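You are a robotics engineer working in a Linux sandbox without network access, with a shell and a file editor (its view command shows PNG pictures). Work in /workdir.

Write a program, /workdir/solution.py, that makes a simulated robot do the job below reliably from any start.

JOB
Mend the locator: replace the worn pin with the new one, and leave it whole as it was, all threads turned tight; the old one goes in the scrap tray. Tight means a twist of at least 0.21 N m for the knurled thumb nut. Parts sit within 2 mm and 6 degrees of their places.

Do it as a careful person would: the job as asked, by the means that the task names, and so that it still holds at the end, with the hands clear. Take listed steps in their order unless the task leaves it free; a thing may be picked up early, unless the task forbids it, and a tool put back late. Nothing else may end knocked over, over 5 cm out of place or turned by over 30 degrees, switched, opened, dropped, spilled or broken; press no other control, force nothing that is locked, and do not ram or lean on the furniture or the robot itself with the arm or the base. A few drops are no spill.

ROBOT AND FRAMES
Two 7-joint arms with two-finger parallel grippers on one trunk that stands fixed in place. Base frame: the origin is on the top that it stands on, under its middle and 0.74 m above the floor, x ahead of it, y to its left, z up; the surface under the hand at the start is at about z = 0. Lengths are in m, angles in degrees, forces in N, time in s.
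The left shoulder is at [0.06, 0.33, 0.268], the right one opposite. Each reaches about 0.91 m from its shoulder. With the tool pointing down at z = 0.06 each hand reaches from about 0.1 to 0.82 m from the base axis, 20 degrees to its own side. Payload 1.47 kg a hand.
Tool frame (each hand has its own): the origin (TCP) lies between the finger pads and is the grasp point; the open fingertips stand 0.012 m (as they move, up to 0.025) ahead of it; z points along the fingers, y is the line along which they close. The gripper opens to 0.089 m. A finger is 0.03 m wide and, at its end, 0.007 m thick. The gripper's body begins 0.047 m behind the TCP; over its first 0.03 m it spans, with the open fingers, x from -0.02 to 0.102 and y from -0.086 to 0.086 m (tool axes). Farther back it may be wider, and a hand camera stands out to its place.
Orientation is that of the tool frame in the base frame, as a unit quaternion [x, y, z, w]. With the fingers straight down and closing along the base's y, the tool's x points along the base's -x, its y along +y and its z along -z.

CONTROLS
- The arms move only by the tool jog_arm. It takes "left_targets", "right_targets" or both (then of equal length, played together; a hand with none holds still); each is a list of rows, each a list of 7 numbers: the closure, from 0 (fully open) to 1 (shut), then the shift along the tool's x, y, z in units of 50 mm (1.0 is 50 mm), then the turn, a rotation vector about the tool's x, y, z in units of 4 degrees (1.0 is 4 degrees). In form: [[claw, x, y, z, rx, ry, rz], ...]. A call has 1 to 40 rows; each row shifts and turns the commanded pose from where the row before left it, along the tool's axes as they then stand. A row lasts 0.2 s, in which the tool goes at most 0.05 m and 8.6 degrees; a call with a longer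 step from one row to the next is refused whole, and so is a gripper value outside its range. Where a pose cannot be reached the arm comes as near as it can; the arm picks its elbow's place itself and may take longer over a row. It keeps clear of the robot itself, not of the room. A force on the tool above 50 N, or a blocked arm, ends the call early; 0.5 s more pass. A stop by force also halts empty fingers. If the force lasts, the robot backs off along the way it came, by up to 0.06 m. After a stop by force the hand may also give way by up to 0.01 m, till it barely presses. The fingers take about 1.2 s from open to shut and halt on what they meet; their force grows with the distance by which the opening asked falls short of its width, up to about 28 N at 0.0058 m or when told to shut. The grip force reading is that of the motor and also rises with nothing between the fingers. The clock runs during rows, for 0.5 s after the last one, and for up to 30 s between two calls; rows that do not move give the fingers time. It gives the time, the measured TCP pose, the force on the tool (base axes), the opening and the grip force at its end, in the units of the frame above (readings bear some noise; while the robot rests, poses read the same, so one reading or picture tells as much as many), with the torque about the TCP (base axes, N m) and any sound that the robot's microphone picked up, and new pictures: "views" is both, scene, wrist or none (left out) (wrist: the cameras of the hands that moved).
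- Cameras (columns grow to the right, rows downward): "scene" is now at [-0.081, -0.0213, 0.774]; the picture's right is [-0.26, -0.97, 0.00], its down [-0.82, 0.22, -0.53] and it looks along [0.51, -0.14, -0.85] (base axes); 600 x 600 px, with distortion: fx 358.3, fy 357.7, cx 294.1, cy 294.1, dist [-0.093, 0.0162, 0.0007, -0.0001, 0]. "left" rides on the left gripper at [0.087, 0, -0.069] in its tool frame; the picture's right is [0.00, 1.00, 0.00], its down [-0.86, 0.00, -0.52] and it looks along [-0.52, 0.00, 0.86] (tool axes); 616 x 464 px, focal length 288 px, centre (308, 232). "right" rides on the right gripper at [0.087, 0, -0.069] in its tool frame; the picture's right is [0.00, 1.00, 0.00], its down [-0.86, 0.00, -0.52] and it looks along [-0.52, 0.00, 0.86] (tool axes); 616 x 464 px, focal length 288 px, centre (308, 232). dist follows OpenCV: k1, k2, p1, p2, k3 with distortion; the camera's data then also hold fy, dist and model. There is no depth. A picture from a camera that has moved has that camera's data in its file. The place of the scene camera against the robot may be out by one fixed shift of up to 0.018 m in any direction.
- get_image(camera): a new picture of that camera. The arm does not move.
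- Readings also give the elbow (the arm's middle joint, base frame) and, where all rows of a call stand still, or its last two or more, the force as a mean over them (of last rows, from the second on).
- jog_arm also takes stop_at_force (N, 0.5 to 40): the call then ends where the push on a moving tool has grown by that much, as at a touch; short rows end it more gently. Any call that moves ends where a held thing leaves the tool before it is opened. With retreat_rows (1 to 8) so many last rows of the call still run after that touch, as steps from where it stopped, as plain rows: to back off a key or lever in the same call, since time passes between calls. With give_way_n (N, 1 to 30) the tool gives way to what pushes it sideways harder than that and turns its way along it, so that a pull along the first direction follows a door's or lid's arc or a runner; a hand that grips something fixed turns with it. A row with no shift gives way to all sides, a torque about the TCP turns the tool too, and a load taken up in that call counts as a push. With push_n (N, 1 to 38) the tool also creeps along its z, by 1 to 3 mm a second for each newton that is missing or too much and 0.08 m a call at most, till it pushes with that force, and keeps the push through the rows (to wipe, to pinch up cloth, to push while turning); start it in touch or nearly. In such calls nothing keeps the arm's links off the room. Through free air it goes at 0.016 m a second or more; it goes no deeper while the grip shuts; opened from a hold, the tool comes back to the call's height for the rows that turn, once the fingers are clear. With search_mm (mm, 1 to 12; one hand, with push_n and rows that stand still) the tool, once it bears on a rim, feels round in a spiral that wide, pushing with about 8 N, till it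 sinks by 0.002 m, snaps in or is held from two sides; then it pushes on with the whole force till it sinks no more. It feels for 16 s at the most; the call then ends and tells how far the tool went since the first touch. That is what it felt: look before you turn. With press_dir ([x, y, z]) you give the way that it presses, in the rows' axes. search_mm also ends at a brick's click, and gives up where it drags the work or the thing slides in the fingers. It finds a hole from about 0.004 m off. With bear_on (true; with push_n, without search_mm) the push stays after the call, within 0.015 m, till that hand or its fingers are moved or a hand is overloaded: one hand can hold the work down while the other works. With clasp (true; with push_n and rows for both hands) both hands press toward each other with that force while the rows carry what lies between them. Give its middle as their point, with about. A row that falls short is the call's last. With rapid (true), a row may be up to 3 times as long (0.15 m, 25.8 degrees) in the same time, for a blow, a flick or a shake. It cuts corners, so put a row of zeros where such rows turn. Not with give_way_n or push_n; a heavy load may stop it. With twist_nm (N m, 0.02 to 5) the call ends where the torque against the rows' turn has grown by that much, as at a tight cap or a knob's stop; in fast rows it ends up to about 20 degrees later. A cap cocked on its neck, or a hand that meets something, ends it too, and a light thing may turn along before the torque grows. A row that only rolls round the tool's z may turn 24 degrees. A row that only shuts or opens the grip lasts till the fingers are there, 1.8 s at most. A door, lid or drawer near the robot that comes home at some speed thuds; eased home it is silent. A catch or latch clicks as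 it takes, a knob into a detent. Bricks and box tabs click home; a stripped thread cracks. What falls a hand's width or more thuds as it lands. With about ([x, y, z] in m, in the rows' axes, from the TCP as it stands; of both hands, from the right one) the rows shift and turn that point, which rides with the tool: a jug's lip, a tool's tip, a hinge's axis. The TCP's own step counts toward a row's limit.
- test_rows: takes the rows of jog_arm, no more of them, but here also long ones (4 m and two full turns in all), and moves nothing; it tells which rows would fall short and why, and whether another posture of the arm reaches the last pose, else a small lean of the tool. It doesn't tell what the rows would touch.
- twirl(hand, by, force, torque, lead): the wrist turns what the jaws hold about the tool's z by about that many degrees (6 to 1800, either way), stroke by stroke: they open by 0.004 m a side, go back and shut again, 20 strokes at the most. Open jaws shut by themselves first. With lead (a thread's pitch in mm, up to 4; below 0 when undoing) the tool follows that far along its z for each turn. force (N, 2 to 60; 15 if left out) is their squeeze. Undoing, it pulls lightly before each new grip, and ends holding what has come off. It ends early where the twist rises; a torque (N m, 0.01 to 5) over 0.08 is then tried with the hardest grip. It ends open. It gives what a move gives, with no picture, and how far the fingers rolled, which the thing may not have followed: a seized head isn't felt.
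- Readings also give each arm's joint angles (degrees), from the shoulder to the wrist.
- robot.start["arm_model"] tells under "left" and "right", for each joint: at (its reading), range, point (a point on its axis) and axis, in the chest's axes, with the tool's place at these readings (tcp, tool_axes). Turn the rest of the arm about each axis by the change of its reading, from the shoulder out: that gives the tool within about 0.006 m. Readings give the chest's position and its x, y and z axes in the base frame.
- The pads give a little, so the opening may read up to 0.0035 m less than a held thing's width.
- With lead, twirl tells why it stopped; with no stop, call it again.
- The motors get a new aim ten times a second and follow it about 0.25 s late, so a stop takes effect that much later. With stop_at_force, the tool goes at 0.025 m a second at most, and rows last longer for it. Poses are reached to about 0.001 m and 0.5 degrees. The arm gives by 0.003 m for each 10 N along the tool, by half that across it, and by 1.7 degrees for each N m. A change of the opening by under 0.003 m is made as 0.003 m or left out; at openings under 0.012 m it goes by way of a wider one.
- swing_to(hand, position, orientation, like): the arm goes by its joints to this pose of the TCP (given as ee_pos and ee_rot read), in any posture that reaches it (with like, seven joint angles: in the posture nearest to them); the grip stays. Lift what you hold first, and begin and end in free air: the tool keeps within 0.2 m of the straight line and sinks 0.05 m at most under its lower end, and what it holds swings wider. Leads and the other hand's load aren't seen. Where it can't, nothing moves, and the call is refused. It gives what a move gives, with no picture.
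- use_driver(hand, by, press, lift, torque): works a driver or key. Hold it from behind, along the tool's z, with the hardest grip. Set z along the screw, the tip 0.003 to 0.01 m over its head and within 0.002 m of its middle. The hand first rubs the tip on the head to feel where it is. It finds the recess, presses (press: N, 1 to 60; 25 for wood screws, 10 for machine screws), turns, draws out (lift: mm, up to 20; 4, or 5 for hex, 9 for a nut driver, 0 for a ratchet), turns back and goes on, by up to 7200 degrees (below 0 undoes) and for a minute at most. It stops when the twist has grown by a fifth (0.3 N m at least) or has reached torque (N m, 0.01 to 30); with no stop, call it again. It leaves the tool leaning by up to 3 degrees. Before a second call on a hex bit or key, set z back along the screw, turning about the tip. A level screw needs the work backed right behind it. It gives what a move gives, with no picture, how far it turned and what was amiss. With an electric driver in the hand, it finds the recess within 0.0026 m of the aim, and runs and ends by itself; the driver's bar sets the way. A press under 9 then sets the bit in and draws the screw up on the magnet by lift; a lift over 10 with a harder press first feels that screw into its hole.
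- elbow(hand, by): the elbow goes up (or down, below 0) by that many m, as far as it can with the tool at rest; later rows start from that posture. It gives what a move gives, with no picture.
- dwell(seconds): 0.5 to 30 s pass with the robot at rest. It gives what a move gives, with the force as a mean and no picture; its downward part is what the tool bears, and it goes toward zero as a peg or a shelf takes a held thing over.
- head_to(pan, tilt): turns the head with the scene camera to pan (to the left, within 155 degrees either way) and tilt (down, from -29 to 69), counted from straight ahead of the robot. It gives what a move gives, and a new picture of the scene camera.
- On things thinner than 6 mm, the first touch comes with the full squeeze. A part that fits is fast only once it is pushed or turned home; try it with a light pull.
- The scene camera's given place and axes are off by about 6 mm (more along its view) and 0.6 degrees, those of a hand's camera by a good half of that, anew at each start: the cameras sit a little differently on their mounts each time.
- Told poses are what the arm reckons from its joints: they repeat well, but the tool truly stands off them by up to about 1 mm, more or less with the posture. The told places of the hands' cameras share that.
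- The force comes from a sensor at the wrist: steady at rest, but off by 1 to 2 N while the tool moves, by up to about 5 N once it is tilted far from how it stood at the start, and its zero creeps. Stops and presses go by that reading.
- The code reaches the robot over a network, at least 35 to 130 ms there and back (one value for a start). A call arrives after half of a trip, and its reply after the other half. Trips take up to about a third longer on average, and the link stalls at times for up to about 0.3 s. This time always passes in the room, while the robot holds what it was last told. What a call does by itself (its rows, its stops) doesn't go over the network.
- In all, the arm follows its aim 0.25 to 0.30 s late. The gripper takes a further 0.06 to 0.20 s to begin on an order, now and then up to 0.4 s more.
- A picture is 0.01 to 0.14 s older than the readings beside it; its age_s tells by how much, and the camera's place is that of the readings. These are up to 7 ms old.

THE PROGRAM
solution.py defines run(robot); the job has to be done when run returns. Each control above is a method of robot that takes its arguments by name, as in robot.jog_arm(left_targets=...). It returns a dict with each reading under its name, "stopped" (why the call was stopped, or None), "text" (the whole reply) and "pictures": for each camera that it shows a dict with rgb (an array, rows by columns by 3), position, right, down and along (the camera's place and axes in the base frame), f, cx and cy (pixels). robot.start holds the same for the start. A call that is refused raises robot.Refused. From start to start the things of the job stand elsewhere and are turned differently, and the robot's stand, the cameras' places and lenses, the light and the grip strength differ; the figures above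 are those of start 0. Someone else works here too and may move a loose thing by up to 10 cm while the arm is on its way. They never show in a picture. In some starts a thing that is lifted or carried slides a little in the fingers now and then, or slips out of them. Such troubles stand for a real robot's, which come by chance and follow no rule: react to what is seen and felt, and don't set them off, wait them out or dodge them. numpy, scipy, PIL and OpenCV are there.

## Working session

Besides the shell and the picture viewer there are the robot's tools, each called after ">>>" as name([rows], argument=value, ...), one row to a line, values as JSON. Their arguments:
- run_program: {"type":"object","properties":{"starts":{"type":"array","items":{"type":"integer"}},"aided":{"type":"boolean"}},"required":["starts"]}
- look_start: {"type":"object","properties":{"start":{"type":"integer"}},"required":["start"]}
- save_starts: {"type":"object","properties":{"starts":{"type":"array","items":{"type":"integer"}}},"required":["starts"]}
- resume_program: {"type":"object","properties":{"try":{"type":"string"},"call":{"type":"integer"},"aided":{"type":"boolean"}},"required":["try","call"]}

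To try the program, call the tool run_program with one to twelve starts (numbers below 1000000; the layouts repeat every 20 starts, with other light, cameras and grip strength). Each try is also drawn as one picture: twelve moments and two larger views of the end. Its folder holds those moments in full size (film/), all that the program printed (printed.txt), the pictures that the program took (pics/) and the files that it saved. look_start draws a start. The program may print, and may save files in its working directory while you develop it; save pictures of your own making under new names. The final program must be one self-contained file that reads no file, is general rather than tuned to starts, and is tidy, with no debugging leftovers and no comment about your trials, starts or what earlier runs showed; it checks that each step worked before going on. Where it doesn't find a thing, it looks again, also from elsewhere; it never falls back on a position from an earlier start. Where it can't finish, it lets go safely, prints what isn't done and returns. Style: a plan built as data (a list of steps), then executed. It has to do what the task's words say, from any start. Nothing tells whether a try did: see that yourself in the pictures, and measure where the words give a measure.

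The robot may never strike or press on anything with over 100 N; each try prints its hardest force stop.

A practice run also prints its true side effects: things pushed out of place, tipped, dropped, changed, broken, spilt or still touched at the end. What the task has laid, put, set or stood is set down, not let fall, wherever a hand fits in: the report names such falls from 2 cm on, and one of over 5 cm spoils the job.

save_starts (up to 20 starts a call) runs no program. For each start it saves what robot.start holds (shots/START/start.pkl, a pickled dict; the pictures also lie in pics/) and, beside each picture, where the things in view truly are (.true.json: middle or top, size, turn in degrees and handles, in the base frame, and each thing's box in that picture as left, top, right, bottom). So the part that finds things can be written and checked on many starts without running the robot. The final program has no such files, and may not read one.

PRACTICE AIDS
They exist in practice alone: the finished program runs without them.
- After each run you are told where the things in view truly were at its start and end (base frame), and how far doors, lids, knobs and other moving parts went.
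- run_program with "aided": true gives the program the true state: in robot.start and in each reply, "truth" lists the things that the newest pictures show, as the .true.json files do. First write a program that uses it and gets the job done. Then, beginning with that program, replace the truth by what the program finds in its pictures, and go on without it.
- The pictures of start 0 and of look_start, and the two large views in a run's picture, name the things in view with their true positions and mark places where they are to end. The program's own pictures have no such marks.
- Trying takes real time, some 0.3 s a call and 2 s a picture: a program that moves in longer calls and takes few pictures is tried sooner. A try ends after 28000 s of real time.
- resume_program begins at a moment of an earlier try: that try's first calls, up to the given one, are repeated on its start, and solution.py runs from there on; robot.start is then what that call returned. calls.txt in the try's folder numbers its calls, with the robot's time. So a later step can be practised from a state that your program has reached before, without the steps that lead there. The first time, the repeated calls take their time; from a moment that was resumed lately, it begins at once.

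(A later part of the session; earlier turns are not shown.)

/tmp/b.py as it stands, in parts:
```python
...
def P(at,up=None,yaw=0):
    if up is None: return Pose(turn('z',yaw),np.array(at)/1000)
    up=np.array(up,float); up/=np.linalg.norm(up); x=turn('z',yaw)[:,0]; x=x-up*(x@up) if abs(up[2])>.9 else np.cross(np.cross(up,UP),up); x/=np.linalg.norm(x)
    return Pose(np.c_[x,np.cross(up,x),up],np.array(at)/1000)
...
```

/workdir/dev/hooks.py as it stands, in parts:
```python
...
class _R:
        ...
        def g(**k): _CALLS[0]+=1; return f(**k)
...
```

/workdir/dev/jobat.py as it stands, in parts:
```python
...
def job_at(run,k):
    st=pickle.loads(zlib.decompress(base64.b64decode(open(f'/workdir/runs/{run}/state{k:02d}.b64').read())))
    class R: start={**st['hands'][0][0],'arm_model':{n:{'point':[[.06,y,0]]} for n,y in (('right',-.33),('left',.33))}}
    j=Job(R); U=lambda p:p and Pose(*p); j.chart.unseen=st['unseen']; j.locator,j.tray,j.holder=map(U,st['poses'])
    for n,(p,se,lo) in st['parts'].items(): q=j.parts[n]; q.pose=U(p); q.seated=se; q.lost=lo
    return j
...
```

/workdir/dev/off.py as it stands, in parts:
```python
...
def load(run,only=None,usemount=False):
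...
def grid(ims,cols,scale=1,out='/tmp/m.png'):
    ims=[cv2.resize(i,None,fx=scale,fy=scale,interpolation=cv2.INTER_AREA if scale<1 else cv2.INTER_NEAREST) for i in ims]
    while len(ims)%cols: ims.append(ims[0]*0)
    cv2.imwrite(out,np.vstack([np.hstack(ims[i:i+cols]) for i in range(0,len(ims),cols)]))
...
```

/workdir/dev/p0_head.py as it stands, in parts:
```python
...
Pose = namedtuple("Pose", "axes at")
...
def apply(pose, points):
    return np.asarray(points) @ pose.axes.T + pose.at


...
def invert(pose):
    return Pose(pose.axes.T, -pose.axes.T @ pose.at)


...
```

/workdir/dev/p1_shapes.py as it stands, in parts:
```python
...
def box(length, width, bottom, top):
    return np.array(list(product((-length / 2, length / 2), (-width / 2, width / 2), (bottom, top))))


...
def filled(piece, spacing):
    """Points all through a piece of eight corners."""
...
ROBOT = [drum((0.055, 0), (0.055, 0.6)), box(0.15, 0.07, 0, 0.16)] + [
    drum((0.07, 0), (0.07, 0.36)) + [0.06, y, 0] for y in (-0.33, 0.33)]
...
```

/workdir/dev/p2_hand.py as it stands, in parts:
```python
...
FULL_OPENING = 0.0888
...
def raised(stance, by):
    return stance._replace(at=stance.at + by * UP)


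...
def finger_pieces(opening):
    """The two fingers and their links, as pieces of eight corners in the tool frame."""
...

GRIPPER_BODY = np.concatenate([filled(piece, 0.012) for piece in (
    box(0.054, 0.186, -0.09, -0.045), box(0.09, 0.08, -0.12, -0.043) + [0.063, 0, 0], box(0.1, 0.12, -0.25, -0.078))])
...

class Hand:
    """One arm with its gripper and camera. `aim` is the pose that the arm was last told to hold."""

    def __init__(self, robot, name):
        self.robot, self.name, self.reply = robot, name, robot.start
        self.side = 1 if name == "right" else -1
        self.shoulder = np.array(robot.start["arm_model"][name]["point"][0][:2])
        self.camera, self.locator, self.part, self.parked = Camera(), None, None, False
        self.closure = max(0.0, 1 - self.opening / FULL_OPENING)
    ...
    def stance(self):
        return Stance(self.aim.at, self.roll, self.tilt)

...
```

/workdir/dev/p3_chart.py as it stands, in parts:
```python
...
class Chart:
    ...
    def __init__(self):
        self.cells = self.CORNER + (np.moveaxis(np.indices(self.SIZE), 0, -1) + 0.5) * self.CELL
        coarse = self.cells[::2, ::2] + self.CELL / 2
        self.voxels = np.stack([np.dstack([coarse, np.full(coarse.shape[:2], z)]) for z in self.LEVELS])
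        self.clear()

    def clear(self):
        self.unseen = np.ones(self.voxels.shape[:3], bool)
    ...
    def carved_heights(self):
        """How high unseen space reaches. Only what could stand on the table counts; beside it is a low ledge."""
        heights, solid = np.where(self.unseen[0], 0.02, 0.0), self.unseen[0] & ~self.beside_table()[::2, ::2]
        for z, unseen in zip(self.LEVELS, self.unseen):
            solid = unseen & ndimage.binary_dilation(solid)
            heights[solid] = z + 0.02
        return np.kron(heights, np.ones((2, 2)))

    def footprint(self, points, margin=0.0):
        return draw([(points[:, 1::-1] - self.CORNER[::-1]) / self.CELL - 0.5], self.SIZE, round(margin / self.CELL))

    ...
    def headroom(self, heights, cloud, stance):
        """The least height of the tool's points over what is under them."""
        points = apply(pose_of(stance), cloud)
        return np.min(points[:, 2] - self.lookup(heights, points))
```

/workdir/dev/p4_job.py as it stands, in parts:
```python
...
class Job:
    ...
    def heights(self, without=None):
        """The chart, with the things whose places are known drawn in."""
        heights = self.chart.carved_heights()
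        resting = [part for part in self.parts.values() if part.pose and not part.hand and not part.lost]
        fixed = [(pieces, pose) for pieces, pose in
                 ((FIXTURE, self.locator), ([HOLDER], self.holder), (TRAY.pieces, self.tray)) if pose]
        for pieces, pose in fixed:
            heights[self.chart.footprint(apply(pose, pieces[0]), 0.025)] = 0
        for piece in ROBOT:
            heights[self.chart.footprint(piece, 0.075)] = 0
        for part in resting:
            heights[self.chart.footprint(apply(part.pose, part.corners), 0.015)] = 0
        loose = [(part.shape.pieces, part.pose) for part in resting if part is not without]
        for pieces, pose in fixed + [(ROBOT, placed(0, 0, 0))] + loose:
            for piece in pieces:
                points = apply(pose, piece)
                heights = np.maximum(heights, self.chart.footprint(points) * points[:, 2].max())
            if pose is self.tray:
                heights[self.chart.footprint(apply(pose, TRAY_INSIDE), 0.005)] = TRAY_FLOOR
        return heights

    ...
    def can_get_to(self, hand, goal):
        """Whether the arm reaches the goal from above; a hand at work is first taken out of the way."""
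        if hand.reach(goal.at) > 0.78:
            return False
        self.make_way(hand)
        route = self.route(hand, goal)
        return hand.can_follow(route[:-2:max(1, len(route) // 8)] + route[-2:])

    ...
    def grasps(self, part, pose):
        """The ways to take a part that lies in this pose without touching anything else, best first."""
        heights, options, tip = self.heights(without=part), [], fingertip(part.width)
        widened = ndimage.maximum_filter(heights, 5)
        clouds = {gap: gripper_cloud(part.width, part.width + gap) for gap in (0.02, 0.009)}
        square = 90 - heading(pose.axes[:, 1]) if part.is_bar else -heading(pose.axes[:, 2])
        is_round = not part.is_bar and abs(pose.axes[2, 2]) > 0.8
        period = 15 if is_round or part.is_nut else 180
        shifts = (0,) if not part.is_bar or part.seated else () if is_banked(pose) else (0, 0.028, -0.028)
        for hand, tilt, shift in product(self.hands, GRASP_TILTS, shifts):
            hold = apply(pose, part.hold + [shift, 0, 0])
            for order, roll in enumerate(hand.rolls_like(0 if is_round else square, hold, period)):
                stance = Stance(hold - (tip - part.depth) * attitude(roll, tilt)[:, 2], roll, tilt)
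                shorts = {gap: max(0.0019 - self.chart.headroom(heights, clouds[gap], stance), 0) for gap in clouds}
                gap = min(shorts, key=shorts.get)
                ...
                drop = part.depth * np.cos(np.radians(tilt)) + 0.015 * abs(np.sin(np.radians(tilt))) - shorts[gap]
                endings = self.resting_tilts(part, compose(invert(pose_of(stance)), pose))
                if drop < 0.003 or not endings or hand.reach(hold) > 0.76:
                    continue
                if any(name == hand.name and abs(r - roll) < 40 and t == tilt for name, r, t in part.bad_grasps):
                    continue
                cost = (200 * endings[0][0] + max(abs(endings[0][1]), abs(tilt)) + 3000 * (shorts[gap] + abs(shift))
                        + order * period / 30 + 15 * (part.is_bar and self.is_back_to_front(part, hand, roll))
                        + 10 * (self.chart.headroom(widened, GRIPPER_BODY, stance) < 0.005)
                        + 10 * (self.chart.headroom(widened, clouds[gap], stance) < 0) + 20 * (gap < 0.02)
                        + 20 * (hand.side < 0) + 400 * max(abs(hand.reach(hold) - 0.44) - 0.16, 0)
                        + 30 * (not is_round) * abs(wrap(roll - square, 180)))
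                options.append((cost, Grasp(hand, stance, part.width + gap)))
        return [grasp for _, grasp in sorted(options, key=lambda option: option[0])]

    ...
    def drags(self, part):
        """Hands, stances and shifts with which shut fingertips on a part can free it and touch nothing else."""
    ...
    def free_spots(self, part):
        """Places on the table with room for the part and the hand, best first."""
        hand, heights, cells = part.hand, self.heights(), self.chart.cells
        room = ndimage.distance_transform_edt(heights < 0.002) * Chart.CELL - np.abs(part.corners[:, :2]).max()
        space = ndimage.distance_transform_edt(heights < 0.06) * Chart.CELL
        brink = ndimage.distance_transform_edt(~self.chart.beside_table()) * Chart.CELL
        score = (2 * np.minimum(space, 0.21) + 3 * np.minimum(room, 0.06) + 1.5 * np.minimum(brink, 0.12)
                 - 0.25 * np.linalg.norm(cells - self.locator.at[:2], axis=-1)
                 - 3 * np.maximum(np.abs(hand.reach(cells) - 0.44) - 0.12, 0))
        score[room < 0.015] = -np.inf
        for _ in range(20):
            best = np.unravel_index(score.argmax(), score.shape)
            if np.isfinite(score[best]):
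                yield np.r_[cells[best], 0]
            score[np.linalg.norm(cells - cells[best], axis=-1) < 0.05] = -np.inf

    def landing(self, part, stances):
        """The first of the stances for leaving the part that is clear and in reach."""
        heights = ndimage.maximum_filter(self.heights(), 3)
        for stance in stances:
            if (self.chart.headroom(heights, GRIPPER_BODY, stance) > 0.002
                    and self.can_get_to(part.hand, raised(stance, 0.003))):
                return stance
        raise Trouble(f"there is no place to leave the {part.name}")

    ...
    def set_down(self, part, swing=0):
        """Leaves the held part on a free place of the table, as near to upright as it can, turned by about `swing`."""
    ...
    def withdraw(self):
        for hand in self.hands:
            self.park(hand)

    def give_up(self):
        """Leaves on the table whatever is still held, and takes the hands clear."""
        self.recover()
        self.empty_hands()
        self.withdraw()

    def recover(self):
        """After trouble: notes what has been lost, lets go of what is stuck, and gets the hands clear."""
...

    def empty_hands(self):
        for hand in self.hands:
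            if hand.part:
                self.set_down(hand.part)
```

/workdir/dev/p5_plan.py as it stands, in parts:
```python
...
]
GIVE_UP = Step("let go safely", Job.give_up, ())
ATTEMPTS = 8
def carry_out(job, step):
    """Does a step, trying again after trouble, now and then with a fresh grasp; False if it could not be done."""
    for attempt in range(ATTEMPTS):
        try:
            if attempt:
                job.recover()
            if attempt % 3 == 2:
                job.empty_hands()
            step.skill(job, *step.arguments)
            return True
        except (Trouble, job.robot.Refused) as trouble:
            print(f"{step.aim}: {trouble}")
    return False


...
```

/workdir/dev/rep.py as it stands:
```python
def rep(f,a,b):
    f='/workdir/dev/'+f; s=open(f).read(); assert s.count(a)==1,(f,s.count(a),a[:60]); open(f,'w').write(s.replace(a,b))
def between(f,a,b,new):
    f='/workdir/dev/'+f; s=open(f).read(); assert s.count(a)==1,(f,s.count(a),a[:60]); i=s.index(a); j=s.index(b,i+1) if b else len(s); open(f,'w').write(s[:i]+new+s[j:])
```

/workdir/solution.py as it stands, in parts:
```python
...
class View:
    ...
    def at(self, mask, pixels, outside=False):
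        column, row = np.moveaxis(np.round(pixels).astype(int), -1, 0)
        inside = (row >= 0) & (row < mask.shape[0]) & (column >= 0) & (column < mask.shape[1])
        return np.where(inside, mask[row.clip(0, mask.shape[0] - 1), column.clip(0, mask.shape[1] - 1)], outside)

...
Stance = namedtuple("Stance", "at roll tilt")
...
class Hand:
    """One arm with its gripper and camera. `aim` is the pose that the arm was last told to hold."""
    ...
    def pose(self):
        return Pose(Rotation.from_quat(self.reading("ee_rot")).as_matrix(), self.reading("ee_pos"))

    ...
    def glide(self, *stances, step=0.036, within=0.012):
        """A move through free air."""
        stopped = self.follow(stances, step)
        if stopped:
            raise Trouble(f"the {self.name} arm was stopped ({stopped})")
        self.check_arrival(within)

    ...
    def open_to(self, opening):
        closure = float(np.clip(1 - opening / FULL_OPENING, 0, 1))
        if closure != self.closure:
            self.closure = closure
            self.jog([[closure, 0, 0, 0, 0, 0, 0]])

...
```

View /tmp/m.png

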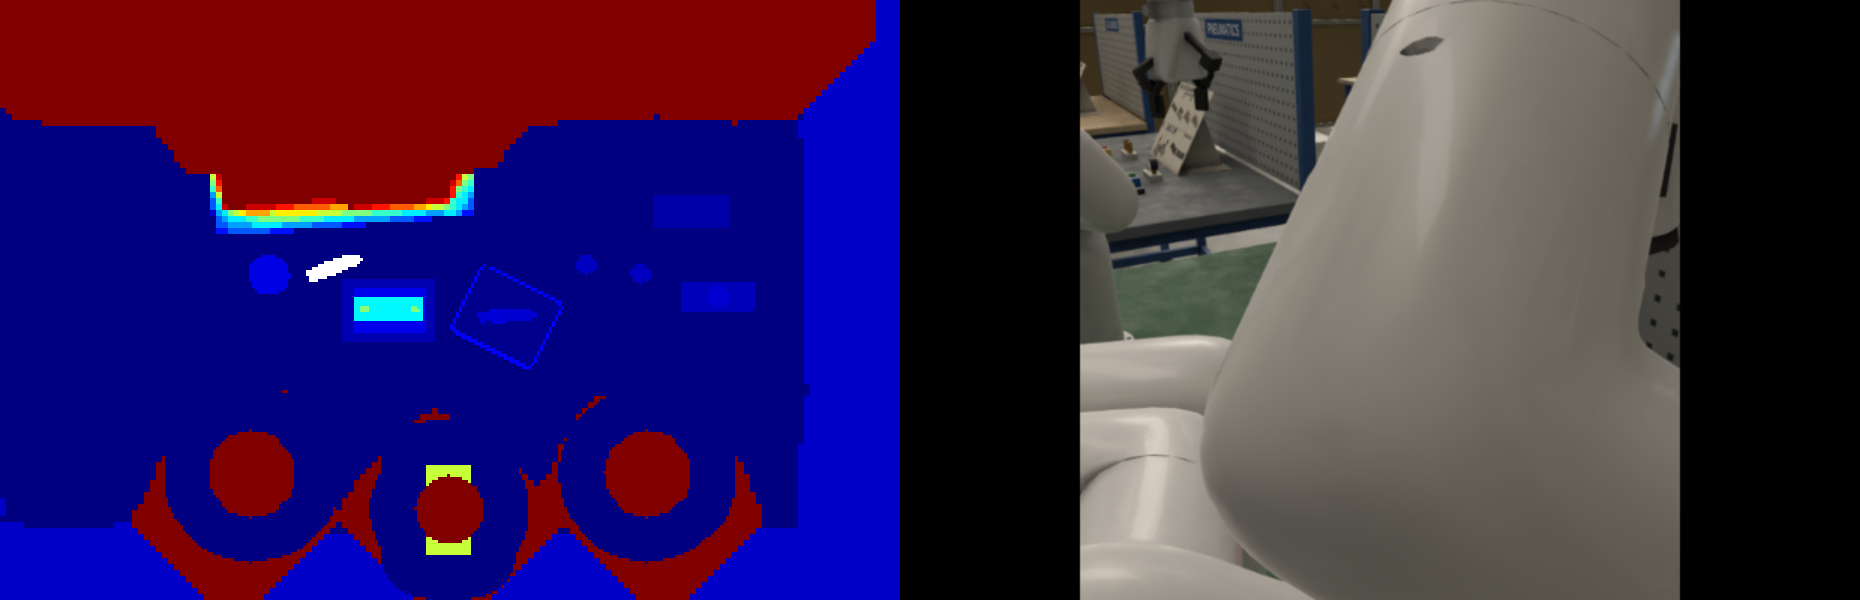

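```bash
cd /workdir && cat dev/p[0-2]_*.py > solution.py && cat >> solution.py <<'EOF'
import pickle
def run(robot):
    r=Hand(robot,'right'); l=Hand(robot,'left'); out=[]
    l.glide(Stance(np.array([.28,.48,.36]),l.roll,0),within=.05)
    robot.head_to(pan=-12,tilt=25)
    for roll,ws in ((180,(.089,.062,.036,0)),(0,(.036,)),(90,(.036,))):
        r.glide(Stance(np.array([.36,-.12,.47]),roll,0),within=.05)
        for w in ws:
            r.open_to(w); p=robot.get_image(camera='scene')['pictures']['scene']
            cv2.imwrite(f'g{len(out)}.png',np.ascontiguousarray(p['rgb'][...,::-1]))
            out.append(({k:np.asarray(v).tolist() for k,v in p.items() if k!='rgb'},r.pose.axes.tolist(),r.pose.at.tolist(),r.opening))
    import json; json.dump(out,open('g.json','w'))
EOF
```

```text
(no output)
```

>>> run_program(starts=[0], aided=true)

```text
start 0: the program ran to its end; ended at 25 s after 15 calls; force stops 0; side effects: none; picture: runs/033_start0/film.png
truly, at the start (base frame, m): new pin middle [0.34, 0.15, 0.053], turned -90.0 degrees; blue keeper plate middle [0.285, -0.05, 0.11], turned -90.0 degrees; black rest block middle [0.285, -0.05, 0.127], turned -90.0 degrees; knurled thumb nut middle [0.285, -0.008, 0.141], turned -90.0 degrees; knurled thumb nut middle [0.285, -0.092, 0.141], turned -90.0 degrees; worn pin middle [0.285, -0.05, 0.124], turned -90.0 degrees; loc scrap top [0.408, -0.337, 0.004], turned -126.0 degrees; leaflet middle [0.543, 0.077, 0.133], turned -91.0 degrees; scrap tray middle [0.408, -0.337, 0.018], turned -126.0 degrees
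truly, at the end (base frame, m): new pin middle [0.34, 0.15, 0.053], turned -90.0 degrees; blue keeper plate middle [0.285, -0.05, 0.11], turned -90.0 degrees; black rest block middle [0.285, -0.05, 0.127], turned -90.0 degrees; knurled thumb nut middle [0.285, -0.008, 0.141], turned -90.0 degrees; knurled thumb nut middle [0.285, -0.092, 0.141], turned -90.0 degrees; worn pin middle [0.285, -0.05, 0.124], turned -90.0 degrees; loc scrap top [0.408, -0.337, 0.004], turned -126.0 degrees
```

```bash
cd /workdir && cat > /tmp/g.py <<'EOF'
exec(open('/workdir/dev/off.py').read())
ims=[]
for k,(p,ax,at,w) in enumerate(json.load(open('runs/033_start0/g.json'))):
    im=cv2.imread(f'runs/033_start0/g{k}.png'); T=Pose(np.array(ax),np.array(at)); C=Pose(np.c_[p['right'],p['down'],p['along']],np.array(p['position']))
    K=np.array([[p['f'],0,p['cx']],[0,p.get('fy',p['f']),p['cy']],[0,0,1]])
    pr=lambda q:cv2.projectPoints(apply(invert(C),apply(T,np.array(q,float))),np.zeros(3),np.zeros(3),K,np.array(p['dist']))[0][:,0]
    c=pr([[0,0,-.07]])[0].astype(int); S=3; o=c-[75,85]
    im=cv2.resize(im[o[1]:o[1]+160,o[0]:o[0]+150],None,fx=S,fy=S,interpolation=cv2.INTER_CUBIC); im=(255*(im/255.)**.55).astype(np.uint8)
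    for z in (0,-.02,-.045,-.07,-.09,-.12,-.16):
        pts=[[0,y,z] for y in np.arange(-.1,.101,.02)] if k<5 else [[x,0,z] for x in np.arange(-.06,.121,.02)]
        for q,u in zip(pr(pts),pts): cv2.circle(im,tuple(((q-o)*S).astype(int)),1,(0,0,255) if abs(u[0]+u[1])>.001 else (0,255,0),-1)
    for piece in finger_pieces(w): cv2.polylines(im,[cv2.convexHull(((pr(piece)-o)*S).astype(np.int32))],True,(255,255,0),1)
    ims.append(im)
grid(ims,3)
EOF
python /tmp/g.py
```

```text
(no output)
```

View /tmp/m.png

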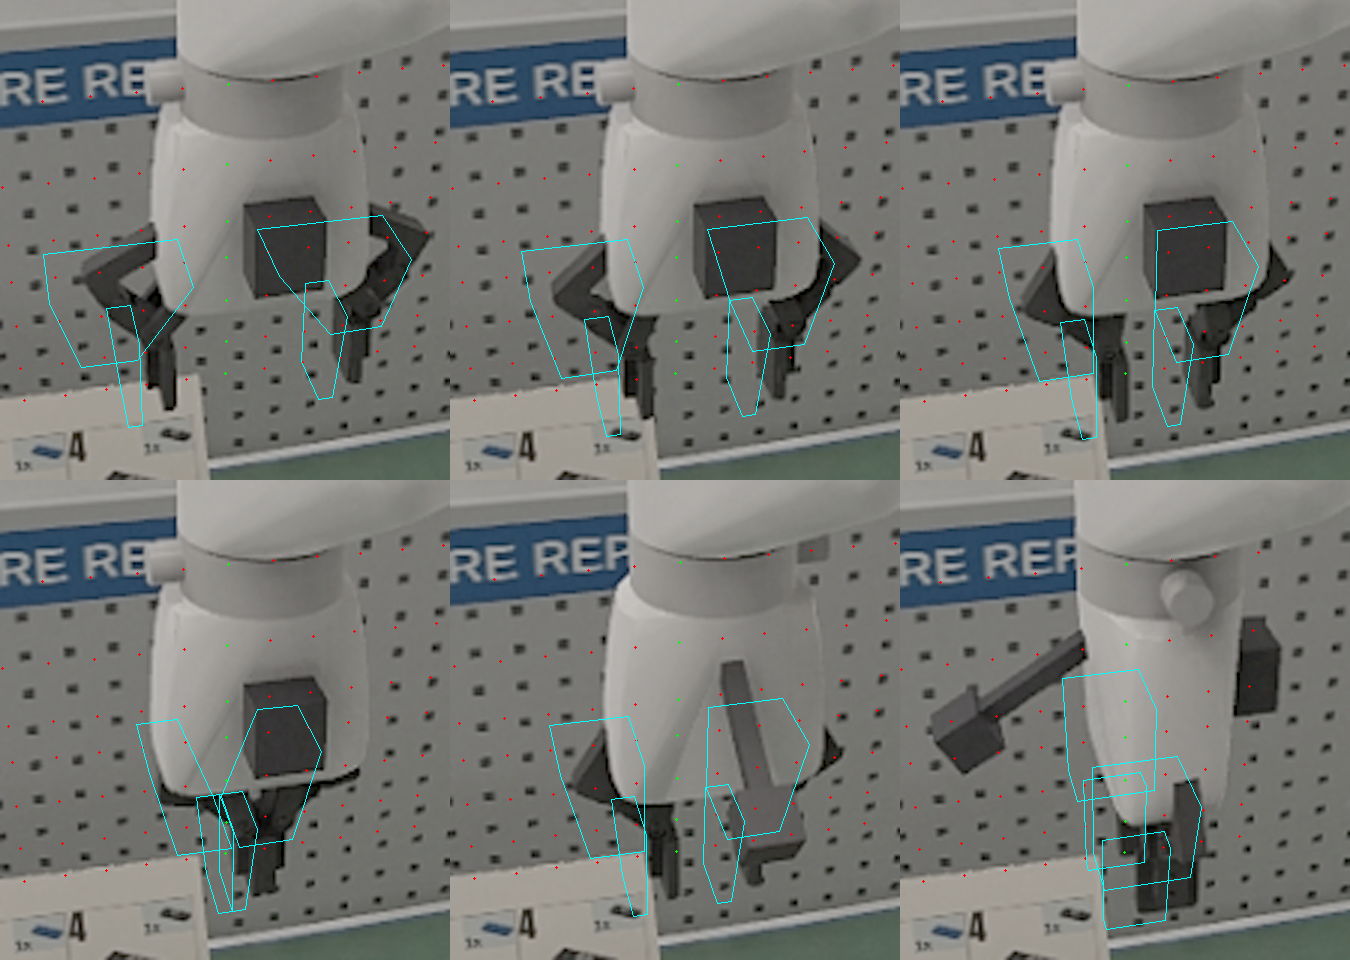

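```bash
cd /workdir && python - <<'EOF'
exec(open('dev/rep.py').read())
between('p2_hand.py','GRIPPER_BODY = ','class Hand:','''def body_cloud(opening):
    """Points through the fingers' linkage, the camera and the wrist, in the tool frame."""
    pieces = [box(0.054, 0.112 + 0.84 * opening, -0.09, -0.045), box(0.09, 0.05, -0.12, -0.043) + [0.063, 0, 0],
              box(0.1, 0.12, -0.25, -0.078)]
    return np.concatenate([filled(piece, 0.012) for piece in pieces])


def gripper_cloud(*openings):
    fingers = [filled(piece, 0.006) for opening in openings for piece in finger_pieces(opening)]
    return np.concatenate(fingers + [body_cloud(max(openings))])


''')
rep('p4_job.py','''        for piece in ROBOT:
            heights[self.chart.footprint(piece, 0.075)] = 0
''','')
rep('p4_job.py','''        heights = self.chart.carved_heights()
''','''        heights = self.chart.carved_heights()
        heights[self.chart.by_robot] = heights[self.chart.by_robot].clip(0, 0.002)
''')
rep('p3_chart.py','''        self.clear()

    def clear''','''        self.by_robot = np.any([self.footprint(piece, 0.12) for piece in ROBOT], axis=0)
        self.clear()

    def clear''')
rep('p4_job.py','''        clouds = {gap: gripper_cloud(part.width, part.width + gap) for gap in (0.02, 0.009)}
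''','''        clouds = {gap: gripper_cloud(part.width, part.width + gap) for gap in (0.02, 0.009)}
        body = body_cloud(FULL_OPENING)
''')
rep('p4_job.py','self.chart.headroom(widened, GRIPPER_BODY, stance)','self.chart.headroom(widened, body, stance)')
rep('p4_job.py','''        heights = ndimage.maximum_filter(self.heights(), 3)
''','''        heights, body = ndimage.maximum_filter(self.heights(), 3), body_cloud(part.width + 0.03)
''')
rep('p4_job.py','''            if (self.chart.headroom(heights, GRIPPER_BODY, stance) > 0.002
                    and self.can_get_to(part.hand, raised(stance, 0.003))):
''','''            if self.chart.headroom(heights, body, stance) > 0.002 and self.can_get_to(part.hand, raised(stance, 0.003)):
''')
rep('p4_job.py','''                 - 0.25 * np.linalg.norm(cells - self.locator.at[:2], axis=-1)
''','''                 - 0.25 * np.linalg.norm(cells - self.locator.at[:2], axis=-1) - 3 * np.maximum(0.25 - cells[..., 0], 0)
''')
rep('p4_job.py','''    def give_up(self):
        """Leaves on the table whatever is still held, and takes the hands clear."""
        self.recover()
        self.empty_hands()
        self.withdraw()
''','''    def stand_back(self):
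        """Leaves on the table whatever is still held, and takes the hands clear."""
        self.recover()
        for hand in self.hands:
            if hand.part:
                self.set_down(hand.part)
        self.withdraw()
''')
between('p4_job.py','\n    def empty_hands(self):',None,'')
rep('p5_plan.py','Job.give_up','Job.stand_back')
rep('p5_plan.py','''            if attempt:
                job.recover()
            if attempt % 3 == 2:
                job.empty_hands()
''','''            if attempt % 3 == 2:
                job.stand_back()
            elif attempt:
                job.recover()
''')
rep('p5_plan.py','now and then with a fresh grasp;','now and then from a fresh start;')
EOF
dev/build.sh dev/drops2.py; cat >> /tmp/b.py <<'EOF'
for run,k,name,pose in (('032_start169',6,'new pin',P((389.5,233.5,12.4),(.35,-.93,-.06))),('030_start163',6,'new pin',P((279.9,278.5,12.4),(.6,-.79,-.06)))):
    j=job_at(run,k); p=j.parts[name]; p.pose=pose; p.seated=False; p.lost=False; t=time.time()
    g=j.grasps(p,pose); print(run,len(g),[(x.hand.name,round(x.stance.roll),x.stance.tilt,round(x.opening-p.width,3)) for x in g[:3]],'%.1fs'%(time.time()-t))
    print('   ',[(h.name,round(s.roll),s.tilt,np.round(d*1000)) for h,s,d in islice(j.drags(p),3)],'%.1fs'%(time.time()-t))
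EOF
python /tmp/b.py
```

```text
1688 solution.py
026_start137 24 [('right', 167, 0, 0.02), ('left', -13, 0, 0.02), ('left', -193, 0, 0.02)] 0.2s
    [('right', 90, 0, array([ 0., 20.,  0.])), ('right', 60, 0, array([ 0., 20.,  0.])), ('right', 120, 0, array([ 0., 20.,  0.]))] 0.4s
026_start144 0 [] 0.0s
    [('right', 90, 0, array([-10., -17.,   0.])), ('right', 270, 0, array([-10., -17.,   0.])), ('left', -30, 0, array([-10., -17.,   0.]))] 0.2s
026_start147 203 [('right', 69, 15, 0.02), ('right', 69, 30, 0.02), ('right', 249, -15, 0.02)] 0.3s
    [('right', 90, 0, array([20.,  0.,  0.])), ('right', 60, 0, array([20.,  0.,  0.])), ('right', 120, 0, array([20.,  0.,  0.]))] 0.5s
026_start148 57 [('right', 254, -15, 0.009), ('right', 254, 0, 0.009), ('right', 254, 15, 0.009)] 0.1s
    [('right', 90, 0, array([ 0., 20.,  0.])), ('right', 120, 0, array([ 0., 20.,  0.])), ('right', 60, 0, array([ 0., 20.,  0.]))] 0.2s
024_start140 4 [('left', -147, 30, 0.02), ('right', 213, 30, 0.02), ('left', -147, 15, 0.02)] 0.1s
    [('right', 90, 0, array([-10.,  17.,   0.])), ('right', 270, 0, array([-10.,  17.,   0.])), ('left', -90, 0, array([-10.,  17.,   0.]))] 0.1s
028_start137 True 68 [('right', 226, -15, 0.009), ('right', 46, 30, 0.009), ('right', 46, 15, 0.009)]
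028_start147 True 0 []
028_start148 True 20 [('right', 85, 30, 0.009), ('right', 265, -30, 0.009), ('right', 85, 45, 0.009)]
032_start169 2 [('right', 249, 45, 0.009), ('left', -111, 45, 0.009)] 0.0s
    [('left', -90, 0, array([ 0., 20.,  0.])), ('left', -120, 0, array([ 0., 20.,  0.])), ('left', -270, 0, array([ 0., 20.,  0.]))] 0.2s
030_start163 10 [('right', 53, 15, 0.009), ('right', 53, 30, 0.02), ('right', 233, -15, 0.009)] 0.0s
    [('left', -90, 0, array([20.,  0.,  0.])), ('left', -120, 0, array([20.,  0.,  0.])), ('left', -210, 0, array([20.,  0.,  0.]))] 0.1s
```

```bash
cd /workdir && awk '/===== fit the rest/,0' runs/032_start168/moves.txt | cut -c1-150 | head -22
```

```text
[475] ===== fit the rest block calls 291
[476] open_to<approach<take r (235.4 -50.0 153.7) r90.0 t-0.4 F(0.4 0.3 -0.4) T-0.01 w61.6 q(50 -21 8 151 4 51 -35)  
[480] travel<approach<take r (141.6 150.7 334.9) r89.6 t-0.2 F(0.2 0.2 -0.2) T-0.01 w61.6 q(57 2 24 97 -1 81 -9)  
[480] VIEW 46 approach<take<fetch
[480] CONFIRM rest block True ov0.76 sh0.87 d(0.2 0.2 0.0) (142.3 150.9 0.0) yaw90.1 up(-0.00 0.00 1.00) ERR(0.3 2.9 0.0) yaw0.1 ttilt0
[481] settle<take<fetch r (142.0 150.3 334.7) r89.6 t-0.2 F(0.6 0.3 -0.4) T-0.01 w61.6 q(57 2 24 97 -1 81 -9)  
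[494] feel<take<fetch r (142.0 150.3 36.2) r89.6 t-0.2 F(0.9 0.5 0.3) T-0.01 w61.6 q(61 22 19 124 -13 35 -1) stopped in row 22 (right hand):  
[494] TROUBLE the fingers met something on their way to the rest block
[510] feel<recover r (142.1 150.9 336.0) r89.6 t-0.2 F(0.6 0.6 -0.3) T0.00 w61.6 q(56 2 25 97 -1 81 -9)  
[513] travel<approach<take r (142.1 146.8 58.9) r89.9 t14.9 F(0.0 0.1 -0.3) T-0.01 w61.6 q(57 14 22 139 -7 14 -6)  
[513] VIEW 47 approach<take<fetch
[513] CONFIRM rest block False ov0.00 sh0.00 d(0.0 0.0 0.0) (142.3 150.9 0.0) yaw90.1 up(-0.00 0.00 1.00) ERR(56.3 51.9 0.0) yaw-2.9 ttilt0
[516] travel<views_round<likely_places r (219.8 151.9 271.4) r138.5 t0.1 F(0.6 0.1 -0.3) T-0.01 w62.0 q(55 6 18 103 -2 71 32)  
[516] VIEW 48 views_round<likely_places<search
[521] travel<views_round<likely_places r (219.8 152.3 270.9) r-1.5 t-0.1 F(0.4 0.2 -0.3) T-0.01 w61.6 q(47 7 26 103 -3 72 -108)  
[521] VIEW 49 views_round<likely_places<search
[524] travel<views_round<examine r (219.8 100.4 126.1) r-14.4 t0.2 F(0.0 0.5 -0.3) T0.00 w61.6 q(51 6 19 128 -3 47 -123)  
[524] VIEW 50 views_round<examine<search
[528] travel<views_round<examine r (219.7 101.1 125.1) r100.6 t0.1 F(0.1 0.1 -0.2) T0.00 w61.6 q(56 6 14 128 -2 46 -9)  
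[528] VIEW 51 views_round<examine<search
[533] travel<views_round<examine r (219.9 101.2 125.4) r-144.4 t0.0 F(0.2 0.3 -0.3) T0.00 w61.6 q(60 6 10 128 -1 46 106)  
[533] VIEW 52 views_round<examine<search
```

```bash
cd /workdir; wc -l dev/*.py solution.py; cat dev/build.sh; cat dev/p0_head.py dev/p1_shapes.py
```

```text
    31 dev/cases.py
    19 dev/drops.py
    28 dev/drops2.py
    11 dev/e1.py
    22 dev/e2.py
    35 dev/e3.py
    40 dev/e4.py
    33 dev/e5.py
    39 dev/e6.py
    33 dev/e7.py
    16 dev/e8.py
   102 dev/hooks.py
    15 dev/jobat.py
     6 dev/lefty.py
    70 dev/lib.py
     8 dev/mont.py
    37 dev/off.py
    57 dev/p0_head.py
   102 dev/p1_shapes.py
   321 dev/p1_vision.py
   208 dev/p2_hand.py
    58 dev/p3_chart.py
   763 dev/p4_job.py
    49 dev/p5_plan.py
    11 dev/pick.py
     4 dev/rep.py
    14 dev/stats.py
    10 dev/tm.py
  1688 solution.py
  3830 total
#!/bin/bash
# build.sh [final]: final = without hooks
cd /workdir
if [ "$1" = final ]; then cat dev/p[0-9]_*.py > solution.py; else cat dev/p[0-9]_*.py dev/hooks.py $1 > solution.py; fi
python -c "import solution" && rm -rf __pycache__ && wc -l solution.py
"""Mend the locator: swap its worn pin for the new one and screw it together again.

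Lengths are in metres, angles in degrees, forces in newtons. A hand's attitude is a roll about the
vertical and then a tilt about the line along which the fingers close (above 0: camera side up).
"""
from collections import namedtuple
from itertools import islice, product

import cv2
import numpy as np
from scipy import ndimage
from scipy.optimize import approx_fprime, least_squares
from scipy.spatial.transform import Rotation

UP = np.array([0.0, 0.0, 1.0])


class Trouble(Exception):
    """Something did not go as it should; the step may be tried again."""


# ---------------------------------------------------------------- geometry

Pose = namedtuple("Pose", "axes at")


def turn(axis, degrees):
    return Rotation.from_euler(axis, degrees, degrees=True).as_matrix()


def apply(pose, points):
    return np.asarray(points) @ pose.axes.T + pose.at


def compose(outer, inner):
    return Pose(outer.axes @ inner.axes, apply(outer, inner.at))


def invert(pose):
    return Pose(pose.axes.T, -pose.axes.T @ pose.at)


def heading(vector):
    return np.degrees(np.arctan2(vector[1], vector[0]))


def wrap(angle, period=360.0):
    return (angle + period / 2) % period - period / 2


def attitude(roll, tilt=0.0):
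    return turn("y", 180) @ turn("z", roll) @ turn("y", tilt)


def at_height(point, z):
    return np.array([point[0], point[1], z])



# ---------------------------------------------------------------- the things of the job

# A shape is a colour and convex pieces, in a frame with its origin under the middle and x along its length.
Shape = namedtuple("Shape", "colour pieces")


def box(length, width, bottom, top):
    return np.array(list(product((-length / 2, length / 2), (-width / 2, width / 2), (bottom, top))))


def drum(*rings):
    """A round piece from rings (radius, height)."""
    around = np.linspace(0, 2 * np.pi, 24, endpoint=False)
    return np.array([(r * np.cos(a), r * np.sin(a), z) for r, z in rings for a in around])


def filled(piece, spacing):
    """Points all through a piece of eight corners."""
    points = piece.reshape(2, 2, 2, 3)
    for axis in range(3):
        first, last = np.split(points, 2, axis)
        shares = np.linspace(0, 1, 2 + int(np.linalg.norm(last - first, axis=-1).max() / spacing))
        points = np.concatenate([first + share * (last - first) for share in shares], axis)
    return points.reshape(-1, 3)


def placed(x, y, z, yaw=0.0):
    return Pose(turn("z", yaw), np.array([x, y, z], float))


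STUD, STUD_TOP, POST_TOP, PIN_TOP = 0.042, 0.142, 0.104, 0.169
PITCH, THREAD_START = 0.00125, 0.1396
TRAY_FLOOR, HOLDER_FLOOR = 0.004, 0.008

NUT = Shape("brass", [drum((0.014, 0.006), (0.014, 0.018)), drum((0.008, 0), (0.008, 0.006))])
PLATE = Shape("blue", [box(0.124, 0.050, 0, 0.012)])
BLOCK = Shape("grey", [box(0.116, 0.042, 0, 0.016), drum((0.0155, 0.016), (0.0155, 0.022))])
PIN_PIECES = [drum((0.008, 0.025), (0.008, 0.075), (0.006, 0.084), (0.003, 0.090)),
              drum((0.011, 0.020), (0.011, 0.025)), drum((0.006, 0), (0.006, 0.020))]
NEW_PIN, WORN_PIN = Shape("brass", PIN_PIECES), Shape("dark", PIN_PIECES)
TRAY = Shape("red", [np.r_[box(0.150, 0.108, 0.03, 0.035), box(0.138, 0.120, 0.03, 0.035), box(0.138, 0.108, 0, 0)]])
TRAY_INSIDE = box(0.132, 0.102, 0, TRAY_FLOOR)
HOLDER = drum((0.032, 0), (0.032, 0.028))
FIXTURE = [box(0.150, 0.100, 0, 0.014), box(0.112, 0.070, 0, 0.030), box(0.110, 0.034, 0, POST_TOP)] + [
    drum((0.004, POST_TOP), (0.004, STUD_TOP)) + [x, 0, 0] for x in (-STUD, STUD)]
ROBOT = [drum((0.055, 0), (0.055, 0.6)), box(0.15, 0.07, 0, 0.16)] + [
    drum((0.07, 0), (0.07, 0.36)) + [0.06, y, 0] for y in (-0.33, 0.33)]

NUT_SEATS = [placed(-STUD, 0, 0.132), placed(STUD, 0, 0.132)]
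BLOCK_SEAT, PLATE_SEAT, PIN_SEAT = placed(0, 0, 0.116), placed(0, 0, POST_TOP), placed(0, 0, 0.079)
NUT_PAIR = Shape("brass", [apply(seat, NUT.pieces[0]) for seat in NUT_SEATS])

BAR_PROPS = [(lean, 0) for lean in (20, 40, 90, 140, 160)] + [(0, bank) for bank in (25, 55, 90, 132, 155)]
PIN_PROPS = [(lean, 0) for lean in (25, 50, 72, 112, 135)]


class Part:
    """A loose part: jaws `width` apart hold it at `hold` over its foot, their tips `depth` beyond that.

    It can rest at any of `leans` from upright. A sight of it counts if the share `clarity` of its outline fits.
    `pose` is where it was last seen or left. While `hand` holds it, `grip` is its pose in the tool frame.
    """

    def __init__(self, name, shape, seat, width, hold, depth, leans, clarity):
        self.name, self.shape, self.seat = name, shape, seat
        self.width, self.hold, self.depth = width, np.array([0, 0, hold]), depth
        self.leans, self.clarity = leans, clarity
        self.corners = np.concatenate(shape.pieces)
        self.body = filled(np.array(list(product(*zip(self.corners.min(axis=0), self.corners.max(axis=0))))), 0.008)
        self.is_bar, self.is_pin, self.is_nut = width > 0.04, shape.pieces is PIN_PIECES, shape is NUT
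        self.flat = [(lean, 0) for lean in leans if lean != 90 or not self.is_bar]
        self.propped = BAR_PROPS if self.is_bar else PIN_PROPS if self.is_pin else []
        self.pose = self.hand = self.grip = None
        self.seated, self.lost, self.bad_grasps = shape is not NEW_PIN, False, []

    def rests(self, level, slants):
        """Poses, but for their place, in which it touches a level. A slant is a lean and a turn about its length."""
        for lean, bank in slants:
            for yaw in range(0, 360 if lean % 180 or bank else 180 if self.is_bar else 1, 12):
                axes = turn("z", yaw) @ turn("y", lean) @ turn("x", bank)
                yield Pose(axes, UP * (level - (self.corners @ axes.T)[:, 2].min()))


def new_parts():
    return {part.name: part for part in (
        Part("first nut", NUT, NUT_SEATS[0], 0.028, 0.012, 0.009, (0, 47, 90, 180), 0.5),
        Part("second nut", NUT, NUT_SEATS[1], 0.028, 0.012, 0.009, (0, 47, 90, 180), 0.5),
        Part("rest block", BLOCK, BLOCK_SEAT, 0.042, 0.008, 0.0055, (0, 90, 180), 0.5),
        Part("keeper plate", PLATE, PLATE_SEAT, 0.050, 0.006, 0.004, (0, 90), 0.55),
        Part("worn pin", WORN_PIN, PIN_SEAT, 0.016, 0.064, 0.012, (0, 93.3), 0.3),
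        Part("new pin", NEW_PIN, PIN_SEAT, 0.016, 0.060, 0.015, (0, 93.3), 0.35))}


def is_banked(pose):
    """Whether a bar is turned well up toward one of its long edges."""
    return abs(pose.axes[2, 1]) > 0.6


def lean_of(pose):
    return np.degrees(np.arccos(np.clip(pose.axes[2, 2], -1, 1)))
```

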